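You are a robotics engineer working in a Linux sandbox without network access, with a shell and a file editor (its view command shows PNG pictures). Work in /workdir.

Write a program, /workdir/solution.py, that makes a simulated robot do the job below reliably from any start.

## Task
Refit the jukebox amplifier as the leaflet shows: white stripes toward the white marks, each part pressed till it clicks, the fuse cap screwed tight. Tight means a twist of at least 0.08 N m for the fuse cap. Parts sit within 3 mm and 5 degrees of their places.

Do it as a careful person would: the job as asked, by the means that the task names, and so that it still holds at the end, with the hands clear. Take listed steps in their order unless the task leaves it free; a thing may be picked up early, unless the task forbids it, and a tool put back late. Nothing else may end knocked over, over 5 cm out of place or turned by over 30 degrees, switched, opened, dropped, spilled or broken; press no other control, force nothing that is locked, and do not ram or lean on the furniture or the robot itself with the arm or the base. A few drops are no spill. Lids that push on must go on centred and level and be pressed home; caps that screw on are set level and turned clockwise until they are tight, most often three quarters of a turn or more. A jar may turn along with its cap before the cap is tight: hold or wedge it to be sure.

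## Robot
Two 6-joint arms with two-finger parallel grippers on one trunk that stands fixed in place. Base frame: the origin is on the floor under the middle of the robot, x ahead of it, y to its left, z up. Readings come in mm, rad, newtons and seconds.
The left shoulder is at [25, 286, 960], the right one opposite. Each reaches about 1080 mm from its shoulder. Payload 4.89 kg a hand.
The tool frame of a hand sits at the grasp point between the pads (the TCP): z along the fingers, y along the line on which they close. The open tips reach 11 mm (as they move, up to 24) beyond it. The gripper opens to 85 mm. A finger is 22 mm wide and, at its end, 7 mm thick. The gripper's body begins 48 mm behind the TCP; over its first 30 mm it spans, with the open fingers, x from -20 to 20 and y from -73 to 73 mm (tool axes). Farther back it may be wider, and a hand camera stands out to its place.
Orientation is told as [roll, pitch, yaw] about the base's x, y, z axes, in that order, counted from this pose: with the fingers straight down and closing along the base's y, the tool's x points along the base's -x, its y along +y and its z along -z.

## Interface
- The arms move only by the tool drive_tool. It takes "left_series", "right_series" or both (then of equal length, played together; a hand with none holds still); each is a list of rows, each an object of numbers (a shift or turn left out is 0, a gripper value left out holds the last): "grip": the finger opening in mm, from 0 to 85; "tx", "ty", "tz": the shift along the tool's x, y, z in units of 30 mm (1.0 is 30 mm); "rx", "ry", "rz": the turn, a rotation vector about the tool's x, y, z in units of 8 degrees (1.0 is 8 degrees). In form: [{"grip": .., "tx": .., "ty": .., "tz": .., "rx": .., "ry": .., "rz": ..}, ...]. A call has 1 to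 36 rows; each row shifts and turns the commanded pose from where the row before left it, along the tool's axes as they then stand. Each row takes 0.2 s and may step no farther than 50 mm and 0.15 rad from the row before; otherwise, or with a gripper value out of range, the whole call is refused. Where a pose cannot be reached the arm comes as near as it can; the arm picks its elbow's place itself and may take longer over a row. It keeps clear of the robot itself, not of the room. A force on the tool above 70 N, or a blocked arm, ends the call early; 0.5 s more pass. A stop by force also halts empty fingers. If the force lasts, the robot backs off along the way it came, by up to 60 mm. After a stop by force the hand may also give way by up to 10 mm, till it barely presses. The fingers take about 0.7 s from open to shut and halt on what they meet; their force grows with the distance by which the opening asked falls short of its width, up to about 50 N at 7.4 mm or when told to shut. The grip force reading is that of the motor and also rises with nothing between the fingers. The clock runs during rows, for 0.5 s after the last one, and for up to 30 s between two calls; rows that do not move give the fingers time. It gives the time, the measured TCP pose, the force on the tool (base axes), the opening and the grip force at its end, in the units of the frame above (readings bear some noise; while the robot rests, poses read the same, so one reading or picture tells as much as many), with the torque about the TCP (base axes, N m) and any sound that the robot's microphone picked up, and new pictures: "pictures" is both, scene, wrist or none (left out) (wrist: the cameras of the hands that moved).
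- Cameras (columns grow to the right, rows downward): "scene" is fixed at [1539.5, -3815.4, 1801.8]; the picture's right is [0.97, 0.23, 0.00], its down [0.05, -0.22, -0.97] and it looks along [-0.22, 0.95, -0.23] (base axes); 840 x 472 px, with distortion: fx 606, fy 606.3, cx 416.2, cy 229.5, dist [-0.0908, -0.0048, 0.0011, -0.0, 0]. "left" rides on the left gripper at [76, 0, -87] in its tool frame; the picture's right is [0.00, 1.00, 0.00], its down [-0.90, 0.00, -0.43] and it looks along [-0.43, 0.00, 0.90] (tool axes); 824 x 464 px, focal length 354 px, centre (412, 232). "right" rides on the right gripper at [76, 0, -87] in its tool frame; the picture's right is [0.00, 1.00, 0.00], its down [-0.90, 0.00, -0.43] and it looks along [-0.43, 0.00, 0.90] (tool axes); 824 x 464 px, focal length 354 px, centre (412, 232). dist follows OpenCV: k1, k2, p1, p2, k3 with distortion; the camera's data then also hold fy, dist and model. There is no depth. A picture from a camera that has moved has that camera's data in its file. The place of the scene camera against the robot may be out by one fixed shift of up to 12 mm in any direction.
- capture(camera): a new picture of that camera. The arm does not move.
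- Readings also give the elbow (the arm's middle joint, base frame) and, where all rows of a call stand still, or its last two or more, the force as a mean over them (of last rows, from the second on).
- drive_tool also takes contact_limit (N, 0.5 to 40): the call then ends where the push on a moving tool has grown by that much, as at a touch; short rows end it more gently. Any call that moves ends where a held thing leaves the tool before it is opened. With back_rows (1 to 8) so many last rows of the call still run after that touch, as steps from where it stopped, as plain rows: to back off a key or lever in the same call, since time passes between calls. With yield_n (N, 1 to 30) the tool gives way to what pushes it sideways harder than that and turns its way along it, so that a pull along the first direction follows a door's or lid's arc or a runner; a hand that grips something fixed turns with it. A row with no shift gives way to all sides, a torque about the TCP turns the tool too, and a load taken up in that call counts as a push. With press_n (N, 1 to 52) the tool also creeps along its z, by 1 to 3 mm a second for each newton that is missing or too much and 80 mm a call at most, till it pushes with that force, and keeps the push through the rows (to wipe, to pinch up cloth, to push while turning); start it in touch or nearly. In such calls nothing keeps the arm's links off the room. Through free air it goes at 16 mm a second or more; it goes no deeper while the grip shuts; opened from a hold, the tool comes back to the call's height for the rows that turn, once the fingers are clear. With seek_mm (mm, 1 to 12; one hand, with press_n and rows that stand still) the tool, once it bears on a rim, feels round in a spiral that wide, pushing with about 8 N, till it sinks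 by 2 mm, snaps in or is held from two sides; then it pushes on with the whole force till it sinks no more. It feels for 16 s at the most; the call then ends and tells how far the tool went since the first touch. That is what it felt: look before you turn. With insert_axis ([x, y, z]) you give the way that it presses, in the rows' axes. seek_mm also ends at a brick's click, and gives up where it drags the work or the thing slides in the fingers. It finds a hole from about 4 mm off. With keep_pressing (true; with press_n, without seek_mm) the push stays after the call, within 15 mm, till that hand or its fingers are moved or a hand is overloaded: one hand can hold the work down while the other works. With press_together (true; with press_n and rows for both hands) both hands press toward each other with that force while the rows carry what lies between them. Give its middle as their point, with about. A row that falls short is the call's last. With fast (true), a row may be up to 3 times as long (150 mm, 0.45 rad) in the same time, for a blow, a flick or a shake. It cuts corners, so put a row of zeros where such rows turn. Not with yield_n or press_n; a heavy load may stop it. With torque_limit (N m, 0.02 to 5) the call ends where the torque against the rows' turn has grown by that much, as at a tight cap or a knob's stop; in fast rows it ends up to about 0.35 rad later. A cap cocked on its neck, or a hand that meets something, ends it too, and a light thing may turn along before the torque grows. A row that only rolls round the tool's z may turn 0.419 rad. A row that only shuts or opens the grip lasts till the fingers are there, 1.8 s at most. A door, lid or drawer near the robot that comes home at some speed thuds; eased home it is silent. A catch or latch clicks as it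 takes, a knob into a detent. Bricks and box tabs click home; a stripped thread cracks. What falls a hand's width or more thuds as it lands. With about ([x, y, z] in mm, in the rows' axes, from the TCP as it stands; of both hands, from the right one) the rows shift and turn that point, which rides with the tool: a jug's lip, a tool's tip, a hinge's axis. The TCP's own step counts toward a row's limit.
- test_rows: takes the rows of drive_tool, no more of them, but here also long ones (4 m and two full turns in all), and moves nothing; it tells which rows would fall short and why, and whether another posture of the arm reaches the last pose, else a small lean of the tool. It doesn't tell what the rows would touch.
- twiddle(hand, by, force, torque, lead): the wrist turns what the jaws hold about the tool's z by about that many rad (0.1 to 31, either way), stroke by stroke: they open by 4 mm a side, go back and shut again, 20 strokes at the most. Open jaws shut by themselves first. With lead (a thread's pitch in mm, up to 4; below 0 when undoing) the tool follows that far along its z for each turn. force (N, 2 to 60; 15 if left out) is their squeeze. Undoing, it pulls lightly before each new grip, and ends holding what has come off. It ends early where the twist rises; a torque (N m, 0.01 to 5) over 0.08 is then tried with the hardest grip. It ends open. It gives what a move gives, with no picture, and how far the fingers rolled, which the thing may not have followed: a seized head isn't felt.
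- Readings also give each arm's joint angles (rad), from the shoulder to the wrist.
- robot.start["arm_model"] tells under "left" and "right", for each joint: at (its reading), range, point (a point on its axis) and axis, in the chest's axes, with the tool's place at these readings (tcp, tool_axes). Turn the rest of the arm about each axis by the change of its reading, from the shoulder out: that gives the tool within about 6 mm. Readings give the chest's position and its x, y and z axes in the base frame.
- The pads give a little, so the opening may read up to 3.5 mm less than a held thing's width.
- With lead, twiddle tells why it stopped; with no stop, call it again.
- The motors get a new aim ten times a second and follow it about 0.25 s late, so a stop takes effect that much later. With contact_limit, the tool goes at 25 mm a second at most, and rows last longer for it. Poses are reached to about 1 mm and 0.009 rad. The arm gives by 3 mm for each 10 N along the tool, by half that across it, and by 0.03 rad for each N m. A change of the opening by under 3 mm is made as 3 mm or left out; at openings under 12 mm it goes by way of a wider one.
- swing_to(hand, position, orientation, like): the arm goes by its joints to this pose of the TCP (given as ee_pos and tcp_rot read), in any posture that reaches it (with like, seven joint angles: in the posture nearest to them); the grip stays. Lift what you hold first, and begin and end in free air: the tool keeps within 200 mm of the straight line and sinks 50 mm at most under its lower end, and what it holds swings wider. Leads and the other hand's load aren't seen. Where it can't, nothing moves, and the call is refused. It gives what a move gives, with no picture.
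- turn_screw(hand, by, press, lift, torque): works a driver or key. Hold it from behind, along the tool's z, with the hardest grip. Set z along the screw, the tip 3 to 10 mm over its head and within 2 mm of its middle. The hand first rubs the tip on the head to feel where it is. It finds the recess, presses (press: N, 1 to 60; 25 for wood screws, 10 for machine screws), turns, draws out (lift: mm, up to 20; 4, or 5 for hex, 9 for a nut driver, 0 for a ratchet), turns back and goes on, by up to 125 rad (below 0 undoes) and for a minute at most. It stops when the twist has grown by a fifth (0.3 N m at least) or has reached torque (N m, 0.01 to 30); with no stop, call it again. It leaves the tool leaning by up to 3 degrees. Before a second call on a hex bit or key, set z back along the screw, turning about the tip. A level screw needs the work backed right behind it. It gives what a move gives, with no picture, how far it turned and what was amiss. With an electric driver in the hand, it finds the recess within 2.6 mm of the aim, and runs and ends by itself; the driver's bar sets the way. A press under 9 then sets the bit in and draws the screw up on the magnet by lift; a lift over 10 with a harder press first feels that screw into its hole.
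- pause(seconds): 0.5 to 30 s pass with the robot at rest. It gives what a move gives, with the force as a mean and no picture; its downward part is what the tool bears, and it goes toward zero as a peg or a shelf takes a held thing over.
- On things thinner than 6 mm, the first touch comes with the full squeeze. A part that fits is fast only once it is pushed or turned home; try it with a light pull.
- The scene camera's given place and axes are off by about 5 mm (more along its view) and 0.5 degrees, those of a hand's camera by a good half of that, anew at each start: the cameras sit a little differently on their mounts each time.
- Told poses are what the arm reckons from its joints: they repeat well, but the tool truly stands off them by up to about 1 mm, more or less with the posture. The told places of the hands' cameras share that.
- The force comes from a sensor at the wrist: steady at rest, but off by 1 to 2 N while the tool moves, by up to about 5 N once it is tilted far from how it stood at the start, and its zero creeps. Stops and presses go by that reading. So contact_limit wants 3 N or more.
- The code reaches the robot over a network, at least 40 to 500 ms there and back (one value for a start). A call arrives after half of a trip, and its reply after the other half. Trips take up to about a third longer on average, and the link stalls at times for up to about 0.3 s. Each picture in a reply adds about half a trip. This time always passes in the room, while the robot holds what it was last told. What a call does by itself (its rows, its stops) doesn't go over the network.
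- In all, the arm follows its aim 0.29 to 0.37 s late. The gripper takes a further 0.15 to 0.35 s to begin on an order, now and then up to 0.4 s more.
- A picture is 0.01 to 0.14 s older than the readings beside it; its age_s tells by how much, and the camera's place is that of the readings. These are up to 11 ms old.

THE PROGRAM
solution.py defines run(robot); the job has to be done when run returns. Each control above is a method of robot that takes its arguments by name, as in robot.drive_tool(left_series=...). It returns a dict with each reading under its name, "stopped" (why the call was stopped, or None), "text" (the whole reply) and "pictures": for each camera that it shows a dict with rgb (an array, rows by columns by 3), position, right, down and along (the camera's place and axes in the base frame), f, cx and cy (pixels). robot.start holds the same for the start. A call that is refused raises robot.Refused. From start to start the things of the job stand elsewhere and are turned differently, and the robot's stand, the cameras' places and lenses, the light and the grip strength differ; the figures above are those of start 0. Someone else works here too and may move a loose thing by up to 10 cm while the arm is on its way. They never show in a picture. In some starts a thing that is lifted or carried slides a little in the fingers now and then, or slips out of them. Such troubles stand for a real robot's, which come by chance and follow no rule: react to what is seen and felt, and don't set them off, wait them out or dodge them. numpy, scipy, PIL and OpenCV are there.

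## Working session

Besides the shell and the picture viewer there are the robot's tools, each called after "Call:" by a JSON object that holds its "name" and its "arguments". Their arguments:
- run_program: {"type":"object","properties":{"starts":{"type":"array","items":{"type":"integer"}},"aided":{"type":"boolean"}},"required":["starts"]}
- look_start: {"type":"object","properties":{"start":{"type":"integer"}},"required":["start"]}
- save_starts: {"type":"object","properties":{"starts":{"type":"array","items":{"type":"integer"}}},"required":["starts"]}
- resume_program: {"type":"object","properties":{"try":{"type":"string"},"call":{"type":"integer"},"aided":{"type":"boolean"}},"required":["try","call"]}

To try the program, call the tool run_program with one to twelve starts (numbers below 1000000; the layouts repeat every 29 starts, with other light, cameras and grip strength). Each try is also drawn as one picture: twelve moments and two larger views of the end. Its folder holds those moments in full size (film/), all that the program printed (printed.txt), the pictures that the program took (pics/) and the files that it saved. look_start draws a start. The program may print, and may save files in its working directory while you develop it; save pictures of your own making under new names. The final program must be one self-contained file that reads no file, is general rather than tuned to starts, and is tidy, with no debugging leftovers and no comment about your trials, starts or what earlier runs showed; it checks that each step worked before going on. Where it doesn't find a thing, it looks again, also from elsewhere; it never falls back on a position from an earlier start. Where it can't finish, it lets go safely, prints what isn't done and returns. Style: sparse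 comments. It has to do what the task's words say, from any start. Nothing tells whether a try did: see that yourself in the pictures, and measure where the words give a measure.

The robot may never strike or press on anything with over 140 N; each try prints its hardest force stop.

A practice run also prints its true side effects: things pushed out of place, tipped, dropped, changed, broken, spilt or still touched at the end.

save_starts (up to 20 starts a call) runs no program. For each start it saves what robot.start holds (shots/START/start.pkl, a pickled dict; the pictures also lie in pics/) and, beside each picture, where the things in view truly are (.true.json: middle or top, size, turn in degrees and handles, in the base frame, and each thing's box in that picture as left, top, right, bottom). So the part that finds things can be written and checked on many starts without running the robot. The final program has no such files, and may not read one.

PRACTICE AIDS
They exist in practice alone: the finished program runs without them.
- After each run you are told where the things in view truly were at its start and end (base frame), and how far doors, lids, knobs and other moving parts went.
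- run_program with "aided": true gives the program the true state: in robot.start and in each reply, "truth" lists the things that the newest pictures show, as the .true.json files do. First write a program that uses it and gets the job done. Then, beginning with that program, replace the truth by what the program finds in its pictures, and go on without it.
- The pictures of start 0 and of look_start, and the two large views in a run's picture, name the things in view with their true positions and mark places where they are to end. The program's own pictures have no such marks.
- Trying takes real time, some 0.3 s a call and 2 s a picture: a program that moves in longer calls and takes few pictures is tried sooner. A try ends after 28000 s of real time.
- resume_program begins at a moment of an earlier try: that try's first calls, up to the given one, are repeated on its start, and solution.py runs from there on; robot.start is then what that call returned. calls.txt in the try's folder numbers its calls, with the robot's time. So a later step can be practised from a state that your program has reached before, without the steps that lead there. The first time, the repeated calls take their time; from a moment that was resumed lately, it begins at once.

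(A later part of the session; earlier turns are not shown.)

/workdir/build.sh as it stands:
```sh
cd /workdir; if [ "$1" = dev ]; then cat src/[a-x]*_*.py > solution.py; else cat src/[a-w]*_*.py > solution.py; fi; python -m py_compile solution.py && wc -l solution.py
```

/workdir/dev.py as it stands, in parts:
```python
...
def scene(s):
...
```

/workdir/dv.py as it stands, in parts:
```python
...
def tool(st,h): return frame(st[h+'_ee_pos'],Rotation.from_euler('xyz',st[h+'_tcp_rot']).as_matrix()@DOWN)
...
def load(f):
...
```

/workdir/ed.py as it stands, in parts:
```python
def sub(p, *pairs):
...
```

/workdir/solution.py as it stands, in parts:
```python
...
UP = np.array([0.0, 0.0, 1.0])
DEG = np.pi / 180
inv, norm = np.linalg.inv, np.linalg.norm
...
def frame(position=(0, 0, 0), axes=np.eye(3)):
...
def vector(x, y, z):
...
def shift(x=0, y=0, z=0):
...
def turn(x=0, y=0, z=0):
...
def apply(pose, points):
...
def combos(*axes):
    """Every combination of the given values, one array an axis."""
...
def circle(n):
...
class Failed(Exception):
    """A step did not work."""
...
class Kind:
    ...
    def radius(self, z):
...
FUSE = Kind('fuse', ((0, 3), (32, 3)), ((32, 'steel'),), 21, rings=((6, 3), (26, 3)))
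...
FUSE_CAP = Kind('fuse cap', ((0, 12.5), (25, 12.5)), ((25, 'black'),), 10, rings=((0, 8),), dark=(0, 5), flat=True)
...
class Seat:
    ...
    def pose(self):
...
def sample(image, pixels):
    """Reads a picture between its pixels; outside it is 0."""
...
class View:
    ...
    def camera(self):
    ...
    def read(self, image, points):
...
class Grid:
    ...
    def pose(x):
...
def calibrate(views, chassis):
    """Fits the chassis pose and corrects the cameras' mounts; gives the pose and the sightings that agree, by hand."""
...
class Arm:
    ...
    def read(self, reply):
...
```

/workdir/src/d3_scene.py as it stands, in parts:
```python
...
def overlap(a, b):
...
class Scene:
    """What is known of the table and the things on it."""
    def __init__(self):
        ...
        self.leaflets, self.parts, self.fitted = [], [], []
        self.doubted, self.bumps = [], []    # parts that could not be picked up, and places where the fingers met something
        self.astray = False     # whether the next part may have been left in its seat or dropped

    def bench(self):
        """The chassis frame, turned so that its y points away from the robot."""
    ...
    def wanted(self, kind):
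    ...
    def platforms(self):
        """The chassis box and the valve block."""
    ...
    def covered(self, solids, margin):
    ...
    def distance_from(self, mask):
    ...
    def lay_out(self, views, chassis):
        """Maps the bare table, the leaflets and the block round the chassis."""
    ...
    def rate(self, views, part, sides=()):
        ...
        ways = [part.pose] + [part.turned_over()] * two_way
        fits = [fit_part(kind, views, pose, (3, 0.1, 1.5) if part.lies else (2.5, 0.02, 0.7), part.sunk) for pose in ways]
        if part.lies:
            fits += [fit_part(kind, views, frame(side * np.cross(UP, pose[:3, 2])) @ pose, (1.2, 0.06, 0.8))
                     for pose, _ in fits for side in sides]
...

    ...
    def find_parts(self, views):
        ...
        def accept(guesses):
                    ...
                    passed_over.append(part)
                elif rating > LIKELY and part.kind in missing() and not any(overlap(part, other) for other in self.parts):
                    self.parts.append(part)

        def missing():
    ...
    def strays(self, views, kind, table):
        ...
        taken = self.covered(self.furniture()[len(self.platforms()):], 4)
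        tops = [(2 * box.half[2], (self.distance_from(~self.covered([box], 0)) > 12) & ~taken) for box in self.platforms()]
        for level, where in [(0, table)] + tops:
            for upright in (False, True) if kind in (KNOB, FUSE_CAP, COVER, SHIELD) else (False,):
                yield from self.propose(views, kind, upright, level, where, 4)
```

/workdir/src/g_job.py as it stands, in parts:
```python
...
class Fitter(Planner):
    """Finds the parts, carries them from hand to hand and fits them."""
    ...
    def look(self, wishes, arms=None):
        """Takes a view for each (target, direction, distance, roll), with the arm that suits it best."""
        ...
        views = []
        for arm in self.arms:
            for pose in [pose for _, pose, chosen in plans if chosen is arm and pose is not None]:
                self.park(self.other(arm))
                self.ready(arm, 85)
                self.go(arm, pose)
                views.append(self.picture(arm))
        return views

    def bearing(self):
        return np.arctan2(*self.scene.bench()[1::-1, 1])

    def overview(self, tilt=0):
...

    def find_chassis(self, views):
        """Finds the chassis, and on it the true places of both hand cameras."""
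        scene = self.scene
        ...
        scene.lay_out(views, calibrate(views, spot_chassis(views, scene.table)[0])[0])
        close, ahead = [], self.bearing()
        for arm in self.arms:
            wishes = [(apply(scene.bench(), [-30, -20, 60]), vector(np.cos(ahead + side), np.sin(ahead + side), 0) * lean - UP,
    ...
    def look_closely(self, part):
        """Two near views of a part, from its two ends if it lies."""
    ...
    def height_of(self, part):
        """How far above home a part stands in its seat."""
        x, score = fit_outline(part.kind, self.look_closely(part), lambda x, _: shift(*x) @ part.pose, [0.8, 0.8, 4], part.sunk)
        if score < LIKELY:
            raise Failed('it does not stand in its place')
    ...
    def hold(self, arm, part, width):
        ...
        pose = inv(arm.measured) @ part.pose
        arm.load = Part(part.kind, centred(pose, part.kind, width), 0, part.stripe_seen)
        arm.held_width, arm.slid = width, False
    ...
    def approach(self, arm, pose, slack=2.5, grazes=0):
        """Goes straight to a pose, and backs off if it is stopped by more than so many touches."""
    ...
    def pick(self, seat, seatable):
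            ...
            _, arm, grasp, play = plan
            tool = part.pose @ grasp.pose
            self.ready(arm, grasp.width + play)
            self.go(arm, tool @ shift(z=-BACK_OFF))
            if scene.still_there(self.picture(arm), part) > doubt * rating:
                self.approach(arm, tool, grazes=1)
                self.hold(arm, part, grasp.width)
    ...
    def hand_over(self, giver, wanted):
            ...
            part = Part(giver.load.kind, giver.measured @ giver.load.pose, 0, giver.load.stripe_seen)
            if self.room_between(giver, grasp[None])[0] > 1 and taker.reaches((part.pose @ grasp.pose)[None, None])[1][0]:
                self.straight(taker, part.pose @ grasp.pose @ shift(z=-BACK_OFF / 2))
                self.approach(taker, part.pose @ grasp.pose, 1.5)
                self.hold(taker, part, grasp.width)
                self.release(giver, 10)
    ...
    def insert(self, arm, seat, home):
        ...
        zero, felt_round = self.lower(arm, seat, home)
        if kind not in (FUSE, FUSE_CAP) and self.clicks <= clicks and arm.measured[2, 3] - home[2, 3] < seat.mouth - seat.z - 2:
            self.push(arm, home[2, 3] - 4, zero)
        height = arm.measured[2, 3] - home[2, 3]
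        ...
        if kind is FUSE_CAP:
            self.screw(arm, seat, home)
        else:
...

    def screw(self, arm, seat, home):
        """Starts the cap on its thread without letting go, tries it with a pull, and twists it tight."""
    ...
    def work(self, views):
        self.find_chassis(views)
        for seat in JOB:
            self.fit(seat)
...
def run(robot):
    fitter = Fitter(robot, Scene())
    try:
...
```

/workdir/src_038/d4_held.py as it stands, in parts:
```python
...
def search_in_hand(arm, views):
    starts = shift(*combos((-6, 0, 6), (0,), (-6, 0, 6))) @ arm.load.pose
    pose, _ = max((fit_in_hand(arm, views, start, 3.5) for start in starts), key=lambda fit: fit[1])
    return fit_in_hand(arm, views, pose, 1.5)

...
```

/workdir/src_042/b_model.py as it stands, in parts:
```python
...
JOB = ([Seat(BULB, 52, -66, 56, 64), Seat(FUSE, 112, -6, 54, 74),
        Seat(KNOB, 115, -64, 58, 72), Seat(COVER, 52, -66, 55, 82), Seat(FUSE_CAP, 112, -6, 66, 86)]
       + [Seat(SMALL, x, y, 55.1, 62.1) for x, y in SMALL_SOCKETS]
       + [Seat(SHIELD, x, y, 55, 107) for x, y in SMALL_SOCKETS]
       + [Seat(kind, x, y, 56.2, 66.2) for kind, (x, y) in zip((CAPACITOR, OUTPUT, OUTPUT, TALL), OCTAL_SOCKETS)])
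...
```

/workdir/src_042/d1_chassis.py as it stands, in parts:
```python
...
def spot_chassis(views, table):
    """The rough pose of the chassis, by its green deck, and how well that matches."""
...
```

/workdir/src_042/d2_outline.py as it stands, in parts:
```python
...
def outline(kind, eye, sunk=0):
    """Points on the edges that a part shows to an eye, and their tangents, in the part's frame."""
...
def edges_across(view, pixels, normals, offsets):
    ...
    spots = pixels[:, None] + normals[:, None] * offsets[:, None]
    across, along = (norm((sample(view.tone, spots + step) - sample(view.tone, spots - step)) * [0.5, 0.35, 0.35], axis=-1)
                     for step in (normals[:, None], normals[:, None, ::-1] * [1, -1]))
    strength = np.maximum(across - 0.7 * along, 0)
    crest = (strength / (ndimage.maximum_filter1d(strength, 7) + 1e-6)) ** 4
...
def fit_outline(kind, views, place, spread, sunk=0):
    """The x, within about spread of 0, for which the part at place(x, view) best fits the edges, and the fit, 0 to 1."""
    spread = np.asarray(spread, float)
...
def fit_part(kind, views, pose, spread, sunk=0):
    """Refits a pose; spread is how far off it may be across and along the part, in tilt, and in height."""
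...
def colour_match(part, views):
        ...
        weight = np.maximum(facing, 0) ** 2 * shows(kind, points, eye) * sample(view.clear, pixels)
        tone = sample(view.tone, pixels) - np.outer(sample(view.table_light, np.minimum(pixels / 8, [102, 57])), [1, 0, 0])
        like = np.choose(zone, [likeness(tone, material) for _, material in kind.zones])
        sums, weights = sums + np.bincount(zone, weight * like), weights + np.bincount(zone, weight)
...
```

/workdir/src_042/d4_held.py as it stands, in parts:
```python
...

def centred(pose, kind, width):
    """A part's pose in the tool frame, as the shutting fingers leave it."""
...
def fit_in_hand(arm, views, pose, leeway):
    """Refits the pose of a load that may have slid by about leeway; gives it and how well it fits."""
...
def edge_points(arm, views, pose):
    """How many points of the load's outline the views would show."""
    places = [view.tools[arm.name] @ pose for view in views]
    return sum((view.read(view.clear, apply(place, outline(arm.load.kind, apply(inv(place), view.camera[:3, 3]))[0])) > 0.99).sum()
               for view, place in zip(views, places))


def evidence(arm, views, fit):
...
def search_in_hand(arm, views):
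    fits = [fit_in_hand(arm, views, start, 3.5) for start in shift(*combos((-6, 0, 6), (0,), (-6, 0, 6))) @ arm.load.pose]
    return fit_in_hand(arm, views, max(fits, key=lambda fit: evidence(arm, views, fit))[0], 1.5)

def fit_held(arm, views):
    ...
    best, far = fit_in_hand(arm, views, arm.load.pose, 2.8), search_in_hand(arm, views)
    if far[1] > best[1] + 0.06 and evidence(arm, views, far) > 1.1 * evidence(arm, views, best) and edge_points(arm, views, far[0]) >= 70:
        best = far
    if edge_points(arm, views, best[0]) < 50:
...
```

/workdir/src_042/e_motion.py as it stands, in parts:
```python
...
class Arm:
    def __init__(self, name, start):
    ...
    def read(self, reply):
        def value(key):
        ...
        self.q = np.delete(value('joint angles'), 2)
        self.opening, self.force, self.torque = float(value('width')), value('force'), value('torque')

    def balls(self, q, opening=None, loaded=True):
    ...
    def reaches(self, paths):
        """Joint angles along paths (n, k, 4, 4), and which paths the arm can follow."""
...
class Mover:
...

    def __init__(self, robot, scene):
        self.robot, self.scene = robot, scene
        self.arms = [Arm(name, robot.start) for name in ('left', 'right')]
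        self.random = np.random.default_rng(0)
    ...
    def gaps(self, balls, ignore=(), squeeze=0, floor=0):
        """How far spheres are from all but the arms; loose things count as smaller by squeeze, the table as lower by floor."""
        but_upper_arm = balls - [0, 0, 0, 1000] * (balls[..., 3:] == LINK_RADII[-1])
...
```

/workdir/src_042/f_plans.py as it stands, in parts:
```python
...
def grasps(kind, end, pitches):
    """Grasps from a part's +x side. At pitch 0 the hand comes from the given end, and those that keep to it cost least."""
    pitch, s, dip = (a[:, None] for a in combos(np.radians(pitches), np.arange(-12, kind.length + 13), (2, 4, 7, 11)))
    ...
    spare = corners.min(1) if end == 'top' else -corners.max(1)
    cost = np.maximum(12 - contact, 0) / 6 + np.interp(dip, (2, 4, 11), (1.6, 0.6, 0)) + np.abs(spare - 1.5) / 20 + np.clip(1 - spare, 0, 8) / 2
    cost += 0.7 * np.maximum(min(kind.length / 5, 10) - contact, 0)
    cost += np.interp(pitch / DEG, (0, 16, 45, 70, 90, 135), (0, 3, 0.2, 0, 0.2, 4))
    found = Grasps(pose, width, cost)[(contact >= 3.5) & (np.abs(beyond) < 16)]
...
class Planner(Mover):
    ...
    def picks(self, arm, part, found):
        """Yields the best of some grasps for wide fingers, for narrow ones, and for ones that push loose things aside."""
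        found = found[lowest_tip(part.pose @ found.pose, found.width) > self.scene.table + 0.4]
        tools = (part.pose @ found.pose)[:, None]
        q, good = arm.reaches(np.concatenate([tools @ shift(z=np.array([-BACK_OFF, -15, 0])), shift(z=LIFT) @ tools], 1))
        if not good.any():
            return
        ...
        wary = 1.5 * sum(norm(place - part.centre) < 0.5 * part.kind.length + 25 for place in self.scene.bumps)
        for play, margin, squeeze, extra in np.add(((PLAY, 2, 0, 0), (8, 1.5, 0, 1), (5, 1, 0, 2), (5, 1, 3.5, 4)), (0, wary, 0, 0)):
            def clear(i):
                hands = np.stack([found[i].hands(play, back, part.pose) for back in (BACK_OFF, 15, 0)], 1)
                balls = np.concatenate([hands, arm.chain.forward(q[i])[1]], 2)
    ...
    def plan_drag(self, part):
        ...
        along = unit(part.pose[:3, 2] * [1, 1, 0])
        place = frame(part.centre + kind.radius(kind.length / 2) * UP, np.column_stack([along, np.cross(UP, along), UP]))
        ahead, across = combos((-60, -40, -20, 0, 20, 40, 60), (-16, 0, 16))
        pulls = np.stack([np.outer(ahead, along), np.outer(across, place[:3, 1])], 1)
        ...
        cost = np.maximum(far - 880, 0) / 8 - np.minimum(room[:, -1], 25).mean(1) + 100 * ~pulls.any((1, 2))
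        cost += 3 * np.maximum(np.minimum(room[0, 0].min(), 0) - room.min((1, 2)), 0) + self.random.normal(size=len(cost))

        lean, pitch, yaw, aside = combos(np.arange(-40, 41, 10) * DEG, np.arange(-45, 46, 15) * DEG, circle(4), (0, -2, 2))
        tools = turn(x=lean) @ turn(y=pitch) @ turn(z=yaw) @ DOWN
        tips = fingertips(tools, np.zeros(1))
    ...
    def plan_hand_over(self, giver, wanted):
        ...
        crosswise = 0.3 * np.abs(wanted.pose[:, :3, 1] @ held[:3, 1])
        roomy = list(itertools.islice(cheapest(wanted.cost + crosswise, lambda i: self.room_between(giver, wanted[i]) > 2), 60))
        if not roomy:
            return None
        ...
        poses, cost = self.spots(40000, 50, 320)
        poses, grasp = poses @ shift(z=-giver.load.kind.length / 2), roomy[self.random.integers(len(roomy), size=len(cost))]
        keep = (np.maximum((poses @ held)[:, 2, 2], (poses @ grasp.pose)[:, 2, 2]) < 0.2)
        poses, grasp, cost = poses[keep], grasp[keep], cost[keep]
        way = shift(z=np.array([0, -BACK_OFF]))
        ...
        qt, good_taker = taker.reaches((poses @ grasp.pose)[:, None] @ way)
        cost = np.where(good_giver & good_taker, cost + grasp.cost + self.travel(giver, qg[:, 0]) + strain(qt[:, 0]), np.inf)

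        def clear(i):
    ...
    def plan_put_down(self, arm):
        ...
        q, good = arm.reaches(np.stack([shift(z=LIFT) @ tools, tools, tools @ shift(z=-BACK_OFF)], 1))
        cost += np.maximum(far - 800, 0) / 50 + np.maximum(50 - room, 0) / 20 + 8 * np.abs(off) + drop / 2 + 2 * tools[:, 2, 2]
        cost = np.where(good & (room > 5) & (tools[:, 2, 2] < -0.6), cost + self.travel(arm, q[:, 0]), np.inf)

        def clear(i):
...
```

```bash
cd /workdir && cat src/d1_chassis.py; bash build.sh; awk 'length>120{print FILENAME":"FNR": "length}' src/[a-w]*.py | tr '\n' ' '; echo; python - <<'E'
import ast,re,collections
s=open('solution.py').read(); t=ast.parse(s)
names=collections.Counter(re.findall(r'[A-Za-z_][A-Za-z_0-9]*',s))
defs=set()
for n in ast.walk(t):
    if isinstance(n,(ast.FunctionDef,ast.ClassDef)): defs.add(n.name)
    if isinstance(n,ast.Name) and isinstance(n.ctx,ast.Store): defs.add(n.id)
    if isinstance(n,ast.Attribute) and isinstance(n.ctx,ast.Store): defs.add(n.attr)
    if isinstance(n,ast.alias): defs.add(n.asname or n.name)
print('once',[d for d in defs if names[d]==1])
for f in ast.walk(t):
    if isinstance(f,ast.FunctionDef):
        loads={n.id for n in ast.walk(f) if isinstance(n,ast.Name) and not isinstance(n.ctx,ast.Store)}
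        st={n.id for n in ast.walk(f) if isinstance(n,ast.Name) and isinstance(n.ctx,ast.Store)}|{a.arg for a in f.args.args}
        u=st-loads-{'_','self'}
        if u: print(f.name,u)
attrs={n.attr for n in ast.walk(t) if isinstance(n,ast.Attribute) and isinstance(n.ctx,ast.Store)}-{n.attr for n in ast.walk(t) if isinstance(n,ast.Attribute) and isinstance(n.ctx,ast.Load)}
print(attrs)
E
```

```text
# ---------------------------------------------------------------- finding the chassis

SOCKETS = ([(vector(x, y, 66.2), 8, 8.75, 1.4) for x, y in OCTAL_SOCKETS]
           + [(vector(x, y, 62.1), 9, 5.9, 0.8) for x, y in SMALL_SOCKETS])


def green(view):
    light, red, blue = cv2.split(view.tone)
    return (red < -0.06) & (red > -0.35) & (blue < 0.03) & (blue > -0.18) & (light > 4.1)


def wooden(view):
    light, red, blue = cv2.split(view.tone)
    return (red - blue > 0.13) & (red > -0.06) & (red < 0.5) & (light > 4.2)


def spot_chassis(views, table):
    """The rough pose of the chassis, by its green deck, and how well that matches."""
    def deck(x, y):
        outside = np.maximum(np.abs(x) - 150, np.abs(y) - 95)
        pattern = (outside < 0) - 0.5 * ((outside > 10) & (outside < 40))
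        pattern[(np.abs(np.abs(x) - 105) < 35) & (np.abs(y - 60) < 25)] = -2
        for (sx, sy, _), _, ring, _ in SOCKETS:
            pattern[np.hypot(x - sx, y - sy) < 2 * ring] = -3
        return pattern / np.abs(pattern).sum()

    grid = Grid(shift(650, 0, table), 650, 1000, 5)
    return grid.peak(*grid.search([grid.vote(views, DECK + 6, green)], deck, 230, circle(120)))


def sight_sockets(view, chassis, reach):
    """The (place on the chassis, pixel) of each socket whose ring of holes shows within reach of its place."""
    sightings = []
    for centre, holes, ring, hole in SOCKETS:
        pose = chassis @ frame(centre)
        area, stamp = (Grid(pose, ring * 1.3 + extra, ring * 1.3 + extra, 0.25) for extra in (reach, 0))
        if view.flatten(view.clear, stamp).min() < 1:
            continue
        angles = (np.arange(holes)[:, None, None] + 0.5) * 2 * np.pi / holes
        distance = np.hypot(stamp.x - ring * np.cos(angles), stamp.y - ring * np.sin(angles)).min(0)
        pixel = norm(view.camera[:3, 3] - pose[:3, 3]) / view.focal
        pattern = blur(np.float32(distance > hole), 0.6 * pixel / 0.25)
        match = cv2.matchTemplate(view.flatten(view.tone, area)[..., 0], pattern, cv2.TM_CCOEFF_NORMED)
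        _, best, _, (i, j) = cv2.minMaxLoc(match)
        if best > 0.7 and 0 < min(i, j) and max(i, j) < len(match) - 1:
            fine = [(a - c) / (2 * (a + c - 2 * b)) for a, b, c in (match[j, i - 1:i + 2], match[j - 1:j + 2, i])]
            offset = (np.add((i, j), fine) - (len(match) - 1) / 2) * 0.25
            sightings.append((centre, view.project(apply(pose, [*offset, 0]))))
    return sightings


def sockets_seen(view, chassis, reach):
    """The same, with the point where each one truly stands in place of its pixel."""
    eye = view.camera[:3, 3]
    for place, pixel in sight_sockets(view, chassis, reach):
        ray = view.camera[:3, :3] @ [*(pixel - view.centre) / view.focal, 1]
        yield place, eye + ray * (apply(chassis, place)[2] - eye[2]) / ray[2]


def socket_offset(view, chassis):
    """How far the sockets, as a view shows them, stand from where they are thought to be."""
    offsets = [(point - apply(chassis, place))[:2] for place, point in sockets_seen(view, chassis, 4)]
    return np.median(offsets, axis=0) if offsets else 0


def refit_chassis(views, chassis):
    """The pose of a chassis that may have slid a little, by its empty sockets; None if none shows."""
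    seen = [pair for view in views for pair in sockets_seen(view, chassis, 13)]
    if not seen:
        return None
    places, points = map(np.array, zip(*seen))

    def pose(x):
        return chassis @ shift(x[0], x[1]) @ turn(z=x[2] / 100)

    fit = least_squares(lambda x: np.r_[np.ravel(apply(pose(x), places) - points), x / 5], np.zeros(3), loss='soft_l1')
    return pose(fit.x) if norm(fit.x) > 1.5 else chassis


def calibrate(views, chassis):
    """Fits the chassis pose and corrects the cameras' mounts; gives the pose and the sightings that agree, by hand."""
    mounts = {view.hand: view.mount for view in views}

    def errors(x, seen):
        for k, mount in enumerate(mounts.values()):
            mount[:] = x[4 + 6 * k:10 + 6 * k]
        pose = chassis @ shift(*x[:3]) @ turn(z=x[3])
        misses = [view.project(apply(pose, places)) - pixels for view, places, pixels in seen]
        return np.r_[np.ravel(np.vstack(misses)), x[2] / 20, x[4:] / np.tile([6] * 3 + [0.02] * 3, len(mounts))]

    for reach in (13, 9, 3):
        seen = [(view, *map(np.array, zip(*found))) for view in views if (found := sight_sockets(view, chassis, reach))]
        if not seen:
            raise Failed('the sockets do not show')
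        fit = least_squares(errors, np.r_[np.zeros(4), *mounts.values()], args=(seen,), loss='soft_l1', f_scale=0.6,
                            x_scale='jac')
        hands = np.concatenate([[view.hand] * len(places) for view, places, _ in seen])
        good = norm(errors(fit.x, seen)[:2 * len(hands)].reshape(-1, 2), axis=1) < 1.2
        chassis = chassis @ shift(*fit.x[:3]) @ turn(z=fit.x[3])
    return chassis, {hand: good[hands == hand].sum() for hand in mounts}


2169 solution.py
src/d2_outline.py:32: 123 src/d2_outline.py:40: 121 src/d2_outline.py:130: 123 src/d3_scene.py:44: 124 src/d3_scene.py:214: 122 src/d3_scene.py:239: 122 src/d3_scene.py:268: 123 src/d4_held.py:28: 131 src/d4_held.py:37: 122 src/d4_held.py:44: 138 src/e_motion.py:56: 127 src/f_plans.py:37: 123 src/f_plans.py:51: 144 src/f_plans.py:170: 122 src/f_plans.py:173: 121 src/f_plans.py:179: 133 src/f_plans.py:199: 121 src/f_plans.py:207: 122 src/f_plans.py:209: 123 src/f_plans.py:246: 128 src/f_plans.py:252: 124 src/f_plans.py:258: 125 src/f_plans.py:314: 127 src/g_job.py:48: 127 src/g_job.py:50: 130 src/g_job.py:102: 128 src/g_job.py:257: 122 src/g_job.py:346: 128 
once ['__add__', '__getitem__', '__len__', 'run']
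centred {'width'}
screw {'home'}
{'torque'}
```

```bash
cd /workdir && cat > e2.py <<'E'
from ed import *
sub('d2_outline.py',
('''    across, along = (norm((sample(view.tone, spots + step) - sample(view.tone, spots - step)) * [0.5, 0.35, 0.35], axis=-1)
                     for step in (normals[:, None], normals[:, None, ::-1] * [1, -1]))
''','''    changes = [sample(view.tone, spots + step) - sample(view.tone, spots - step)
               for step in (normals[:, None], normals[:, None, ::-1] * [1, -1])]
    across, along = (norm(change * [0.5, 0.35, 0.35], axis=-1) for change in changes)
'''),
('"""The x, within about spread of 0, for which the part at place(x, view) best fits the edges, and the fit, 0 to 1."""',
 '"""The x, within about spread of 0, for which a part at place(x, view) best fits the edges; and that fit, 0 to 1."""'),
('''        tone = sample(view.tone, pixels) - np.outer(sample(view.table_light, np.minimum(pixels / 8, [102, 57])), [1, 0, 0])
''','''        table_light = sample(view.table_light, np.minimum(pixels / 8, np.subtract(view.table_light.shape[::-1], 1)))
        tone = sample(view.tone, pixels) - np.outer(table_light, [1, 0, 0])
'''))
sub('d3_scene.py',
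('''        self.doubted, self.bumps = [], []    # parts that could not be picked up, and places where the fingers met something
''','''        self.doubted = []       # parts that could not be picked up
        self.bumps = []         # places where the fingers met something
'''),
('''            fits += [fit_part(kind, views, frame(side * np.cross(UP, pose[:3, 2])) @ pose, (1.2, 0.06, 0.8))''','''            fits += [fit_part(kind, views, frame(side * np.cross(UP, pose[:3, 2])) @ pose, (1.2, 0.06, 0.8))'''),
('''        fits = [fit_part(kind, views, pose, (3, 0.1, 1.5) if part.lies else (2.5, 0.02, 0.7), part.sunk) for pose in ways]
''','''        spread = (3, 0.1, 1.5) if part.lies else (2.5, 0.02, 0.7)
        fits = [fit_part(kind, views, pose, spread, part.sunk) for pose in ways]
'''),
('part.kind in missing() and not any(overlap(part, other) for other in self.parts):','part.kind in missing() and not any(overlap(part, p) for p in self.parts):'),
('''        tops = [(2 * box.half[2], (self.distance_from(~self.covered([box], 0)) > 12) & ~taken) for box in self.platforms()]
''','''        tops = [(2 * box.half[2], (self.distance_from(~self.covered([box], 0)) > 12) & ~taken)
                for box in self.platforms()]
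'''))
sub('d4_held.py',
('def centred(pose, kind, width):','def centred(pose, kind):'),
('''    places = [view.tools[arm.name] @ pose for view in views]
    return sum((view.read(view.clear, apply(place, outline(arm.load.kind, apply(inv(place), view.camera[:3, 3]))[0])) > 0.99).sum()
               for view, place in zip(views, places))
''','''    count = 0
    for view in views:
        place = view.tools[arm.name] @ pose
        points, _ = outline(arm.load.kind, apply(inv(place), view.camera[:3, 3]))
        count += (view.read(view.clear, apply(place, points)) > 0.99).sum()
    return count
'''),
('''    fits = [fit_in_hand(arm, views, start, 3.5) for start in shift(*combos((-6, 0, 6), (0,), (-6, 0, 6))) @ arm.load.pose]
''','''    starts = shift(*combos((-6, 0, 6), (0,), (-6, 0, 6))) @ arm.load.pose
    fits = [fit_in_hand(arm, views, start, 3.5) for start in starts]
'''),
('''    if far[1] > best[1] + 0.06 and evidence(arm, views, far) > 1.1 * evidence(arm, views, best) and edge_points(arm, views, far[0]) >= 70:
''','''    if (far[1] > best[1] + 0.06 and evidence(arm, views, far) > 1.1 * evidence(arm, views, best)
            and edge_points(arm, views, far[0]) >= 70):
'''))
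sub('e_motion.py',
('''        self.opening, self.force, self.torque = float(value('width')), value('force'), value('torque')
''','''        self.opening, self.force = float(value('width')), value('force')
'''),
('"""How far spheres are from all but the arms; loose things count as smaller by squeeze, the table as lower by floor."""',
 '"""How far spheres are from all but the arms; loose things shrink by squeeze, and the table sinks by floor."""'))
sub('f_plans.py',
('"""Grasps from a part\'s +x side. At pitch 0 the hand comes from the given end, and those that keep to it cost least."""',
 '"""Grasps from a part\'s +x side. At pitch 0 the hand comes from the given end; keeping to that end costs least."""'),
('''    cost = np.maximum(12 - contact, 0) / 6 + np.interp(dip, (2, 4, 11), (1.6, 0.6, 0)) + np.abs(spare - 1.5) / 20 + np.clip(1 - spare, 0, 8) / 2
    cost += 0.7 * np.maximum(min(kind.length / 5, 10) - contact, 0)
''','''    cost = np.maximum(12 - contact, 0) / 6 + 0.7 * np.maximum(min(kind.length / 5, 10) - contact, 0)
    cost += np.interp(dip, (2, 4, 11), (1.6, 0.6, 0)) + np.abs(spare - 1.5) / 20 + np.clip(1 - spare, 0, 8) / 2
'''),
('"""Yields the best of some grasps for wide fingers, for narrow ones, and for ones that push loose things aside."""','"""Yields the best of some grasps for wide fingers, for narrow ones, and for ones that nudge loose things."""'),
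('''        q, good = arm.reaches(np.concatenate([tools @ shift(z=np.array([-BACK_OFF, -15, 0])), shift(z=LIFT) @ tools], 1))
''','''        way_in = tools @ shift(z=np.array([-BACK_OFF, -15, 0]))
        q, good = arm.reaches(np.concatenate([way_in, shift(z=LIFT) @ tools], 1))
'''),
('''        for play, margin, squeeze, extra in np.add(((PLAY, 2, 0, 0), (8, 1.5, 0, 1), (5, 1, 0, 2), (5, 1, 3.5, 4)), (0, wary, 0, 0)):
            def clear(i):
''','''        for play, margin, squeeze, extra in ((PLAY, 2, 0, 0), (8, 1.5, 0, 1), (5, 1, 0, 2), (5, 1, 3.5, 4)):
            margin += wary

            def clear(i):
'''),
('''        place = frame(part.centre + kind.radius(kind.length / 2) * UP, np.column_stack([along, np.cross(UP, along), UP]))
''','''        axes = np.column_stack([along, np.cross(UP, along), UP])
        place = frame(part.centre + kind.radius(kind.length / 2) * UP, axes)
'''),
('''        cost += 3 * np.maximum(np.minimum(room[0, 0].min(), 0) - room.min((1, 2)), 0) + self.random.normal(size=len(cost))
''','''        cost += 3 * np.maximum(np.minimum(room[0, 0].min(), 0) - room.min((1, 2)), 0)
        cost += self.random.normal(size=len(cost))
'''),
('''        lean, pitch, yaw, aside = combos(np.arange(-40, 41, 10) * DEG, np.arange(-45, 46, 15) * DEG, circle(4), (0, -2, 2))
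''','''        leans, pitches = np.arange(-40, 41, 10) * DEG, np.arange(-45, 46, 15) * DEG
        lean, pitch, yaw, aside = combos(leans, pitches, circle(4), (0, -2, 2))
'''),
('''        roomy = list(itertools.islice(cheapest(wanted.cost + crosswise, lambda i: self.room_between(giver, wanted[i]) > 2), 60))
''','''        roomy = cheapest(wanted.cost + crosswise, lambda i: self.room_between(giver, wanted[i]) > 2)
        roomy = list(itertools.islice(roomy, 60))
'''),
('''        poses, grasp = poses @ shift(z=-giver.load.kind.length / 2), roomy[self.random.integers(len(roomy), size=len(cost))]
        keep = (np.maximum((poses @ held)[:, 2, 2], (poses @ grasp.pose)[:, 2, 2]) < 0.2)
''','''        poses = poses @ shift(z=-giver.load.kind.length / 2)
        grasp = roomy[self.random.integers(len(roomy), size=len(cost))]
        keep = np.maximum((poses @ held)[:, 2, 2], (poses @ grasp.pose)[:, 2, 2]) < 0.2
'''),
('''        cost = np.where(good_giver & good_taker, cost + grasp.cost + self.travel(giver, qg[:, 0]) + strain(qt[:, 0]), np.inf)
''','''        cost += grasp.cost + self.travel(giver, qg[:, 0]) + strain(qt[:, 0])
        cost[~(good_giver & good_taker)] = np.inf
'''),
('''        cost += np.maximum(far - 800, 0) / 50 + np.maximum(50 - room, 0) / 20 + 8 * np.abs(off) + drop / 2 + 2 * tools[:, 2, 2]
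''','''        cost += np.maximum(far - 800, 0) / 50 + np.maximum(50 - room, 0) / 20
        cost += 8 * np.abs(off) + drop / 2 + 2 * tools[:, 2, 2]
'''))
sub('g_job.py',
('''        for arm in self.arms:
            wishes = [(apply(scene.bench(), [-30, -20, 60]), vector(np.cos(ahead + side), np.sin(ahead + side), 0) * lean - UP,
                       distance, ahead + roll)
                      for distance, lean, side, roll in ((270, 0, 0, 0), (200, 0.35, 0, np.pi / 2), (190, 0.45, np.pi / 2, np.pi),
                                                         (200, 0.35, 0, -np.pi / 2), (170, 0.45, -np.pi / 2, 0))]
            close += self.look(wishes, [arm])
        chassis, sightings = calibrate(views + close, scene.chassis)
        if min(sightings.values()) < 4:
            raise Failed('a camera does not see the sockets')
        del close
''','''        chassis, sightings = calibrate(views + self.look_at_sockets(), scene.chassis)
        if min(sightings.values()) < 4:
            raise Failed('a camera does not see the sockets')
'''),
('''        close, ahead = [], self.bearing()
''',''),
('''    def find_chassis(self, views):
''','''    def look_at_sockets(self):
        """Near views of the deck from several sides, with each hand."""
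        middle, ahead = apply(self.scene.bench(), [-30, -20, 60]), self.bearing()
        stands = ((270, 0, 0, 0), (200, 0.35, 0, 90), (190, 0.45, 90, 180), (200, 0.35, 0, -90), (170, 0.45, -90, 0))
        wishes = [(middle, lean * turn(z=ahead + side * DEG)[:3, 0] - UP, distance, ahead + roll * DEG)
                  for distance, lean, side, roll in stands]
        return [view for arm in self.arms for view in self.look(wishes, [arm])]

    def find_chassis(self, views):
'''),
('''        x, score = fit_outline(part.kind, self.look_closely(part), lambda x, _: shift(*x) @ part.pose, [0.8, 0.8, 4], part.sunk)
''','''        views = self.look_closely(part)
        x, score = fit_outline(part.kind, views, lambda x, _: shift(*x) @ part.pose, [0.8, 0.8, 4], part.sunk)
'''),
('centred(pose, part.kind, width)','centred(pose, part.kind)'),
('''            if self.room_between(giver, grasp[None])[0] > 1 and taker.reaches((part.pose @ grasp.pose)[None, None])[1][0]:
                self.straight(taker, part.pose @ grasp.pose @ shift(z=-BACK_OFF / 2))
                self.approach(taker, part.pose @ grasp.pose, 1.5)
''','''            tool = part.pose @ grasp.pose
            if self.room_between(giver, grasp[None])[0] > 1 and taker.reaches(tool[None, None])[1][0]:
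                self.straight(taker, tool @ shift(z=-BACK_OFF / 2))
                self.approach(taker, tool, 1.5)
'''),
('''        if kind not in (FUSE, FUSE_CAP) and self.clicks <= clicks and arm.measured[2, 3] - home[2, 3] < seat.mouth - seat.z - 2:
''','''        entered = arm.measured[2, 3] - home[2, 3] < seat.mouth - seat.z - 2
        if kind not in (FUSE, FUSE_CAP) and self.clicks <= clicks and entered:
'''),
('self.screw(arm, seat, home)','self.screw(arm, seat)'),
('def screw(self, arm, seat, home):','def screw(self, arm, seat):'))
E
python e2.py; grep -n "centred(" t/*.py src/*.py | head; bash build.sh; awk 'length>120{print FILENAME":"FNR": "$0}' src/[a-w]*.py; cat -s solution.py | wc -l; python - <<'E'
import re
s=open('/workdir/solution.py').read()
print([s[:m.start()].count('\n') for m in re.finditer(r'\n{4,}',s)], [s[:m.start()].count('\n') for m in re.finditer(r'[^\n]\n{1,2}# -----',s)], repr(s[-30:]))
E
```

```text
src/d4_held.py:3:def centred(pose, kind):
src/g_job.py:161:        arm.load = Part(part.kind, centred(pose, part.kind), 0, part.stripe_seen)
2192 solution.py
2101
[] [10, 1717] "else 'All parts are fitted.')\n"
```

```bash
cd /workdir && python - <<'E'
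import glob
for f in sorted(glob.glob('src/[a-f]*_*.py')):
    s=open(f).read().rstrip('\n')+'\n\n\n'; open(f,'w').write(s)
E
sed -n 25,72p src/g_job.py; bash build.sh dev; head -5 runs/042_start34/calls.txt | cut -c1-300
```

```text
        return views

    def bearing(self):
        return np.arctan2(*self.scene.bench()[1::-1, 1])

    def overview(self, tilt=0):
        bench = self.scene.bench()
        places = [(-260, -170), (-260, 70), (-30, 70), (-30, -170), (200, -170), (200, 70), (430, 70), (430, -170)]
        along = unit(tilt * bench[:3, 1] - UP)
        return self.look([(apply(bench, [*place, 0]), along, 400, self.bearing()) for place in places])

    def look_at_sockets(self):
        """Near views of the deck from several sides, with each hand."""
        middle, ahead = apply(self.scene.bench(), [-30, -20, 60]), self.bearing()
        stands = ((270, 0, 0, 0), (200, 0.35, 0, 90), (190, 0.45, 90, 180), (200, 0.35, 0, -90), (170, 0.45, -90, 0))
        wishes = [(middle, lean * turn(z=ahead + side * DEG)[:3, 0] - UP, distance, ahead + roll * DEG)
                  for distance, lean, side, roll in stands]
        return [view for arm in self.arms for view in self.look(wishes, [arm])]

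    def find_chassis(self, views):
        """Finds the chassis, and on it the true places of both hand cameras."""
        scene = self.scene
        scene.grid = None
        scene.chassis, match = spot_chassis(views, scene.table)
        if match < 0.3:
            views += self.look([(vector(700, y, scene.table), -UP, 450, 0) for y in (-500, -170, 170, 500)])
            scene.chassis, match = spot_chassis(views, scene.table)
        views += self.overview()
        scene.lay_out(views, calibrate(views, spot_chassis(views, scene.table)[0])[0])
        chassis, sightings = calibrate(views + self.look_at_sockets(), scene.chassis)
        if min(sightings.values()) < 4:
            raise Failed('a camera does not see the sockets')
        scene.lay_out(views, chassis)
        scene.find_parts(views)

    def follow_chassis(self):
        """Looks whether the chassis has slid or been moved."""
        scene = self.scene
        wishes = [(apply(scene.chassis, [x, y, 60]), -UP, 220, None) for x, y in ((-65, -40), (0, 20))]
        views = self.look(wishes, [arm for arm in self.arms if not arm.load])
        chassis = refit_chassis(views, scene.chassis)
        if chassis is None and not any(arm.load for arm in self.arms):
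            views += self.overview()
            chassis = refit_chassis(views, spot_chassis(views, scene.table)[0])
        if chassis is not None:
            scene.chassis = chassis

    def take_stock(self, tilt):
2323 solution.py
1 3.5 s drive_tool
2 8.6 s drive_tool
3 8.9 s capture
4 11.6 s drive_tool
5 11.9 s capture
```

```bash
cd /workdir && cat > e2.py <<'E'
from ed import *
sub('g_job.py',
('''    def find_chassis(self, views):
        """Finds the chassis, and on it the true places of both hand cameras."""
        scene = self.scene
        scene.grid = None
        scene.chassis, match = spot_chassis(views, scene.table)
        if match < 0.3:
''','''    def find_chassis(self, views, tilt):
        """Finds the chassis, on it the true places of both hand cameras, and round it the parts."""
        scene = self.scene = Scene()
        scene.chassis, match = spot_chassis(views, scene.table)
        if match < 0.3 or tilt:
'''),
('''        views += self.overview()
        scene.lay_out(views, calibrate''','''        views += self.overview(tilt)
        scene.lay_out(views, calibrate'''),
('''    def follow_chassis(self):
''','''    def survey(self, views):
        for tilt in (0, 0.3, -0.3):
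            try:
                return self.find_chassis(list(views), tilt)
            except Failed as trouble:
                print(f'chassis: {trouble}')
            for arm in self.arms:
                self.park(arm)
                arm.mount[:] = 0
        raise Failed('the chassis was not found')

    def follow_chassis(self):
'''),
('''        self.find_chassis(views)
        for seat in JOB:''','''        self.survey(views)
        for seat in JOB:'''),
('Fitter(robot, Scene())','Fitter(robot)'))
sub('e_motion.py',('''    def __init__(self, robot, scene):
        self.robot, self.scene = robot, scene
''','''    def __init__(self, robot):
        self.robot, self.scene = robot, Scene()
'''))
E
python e2.py; bash build.sh dev
```

```text
2333 solution.py
```

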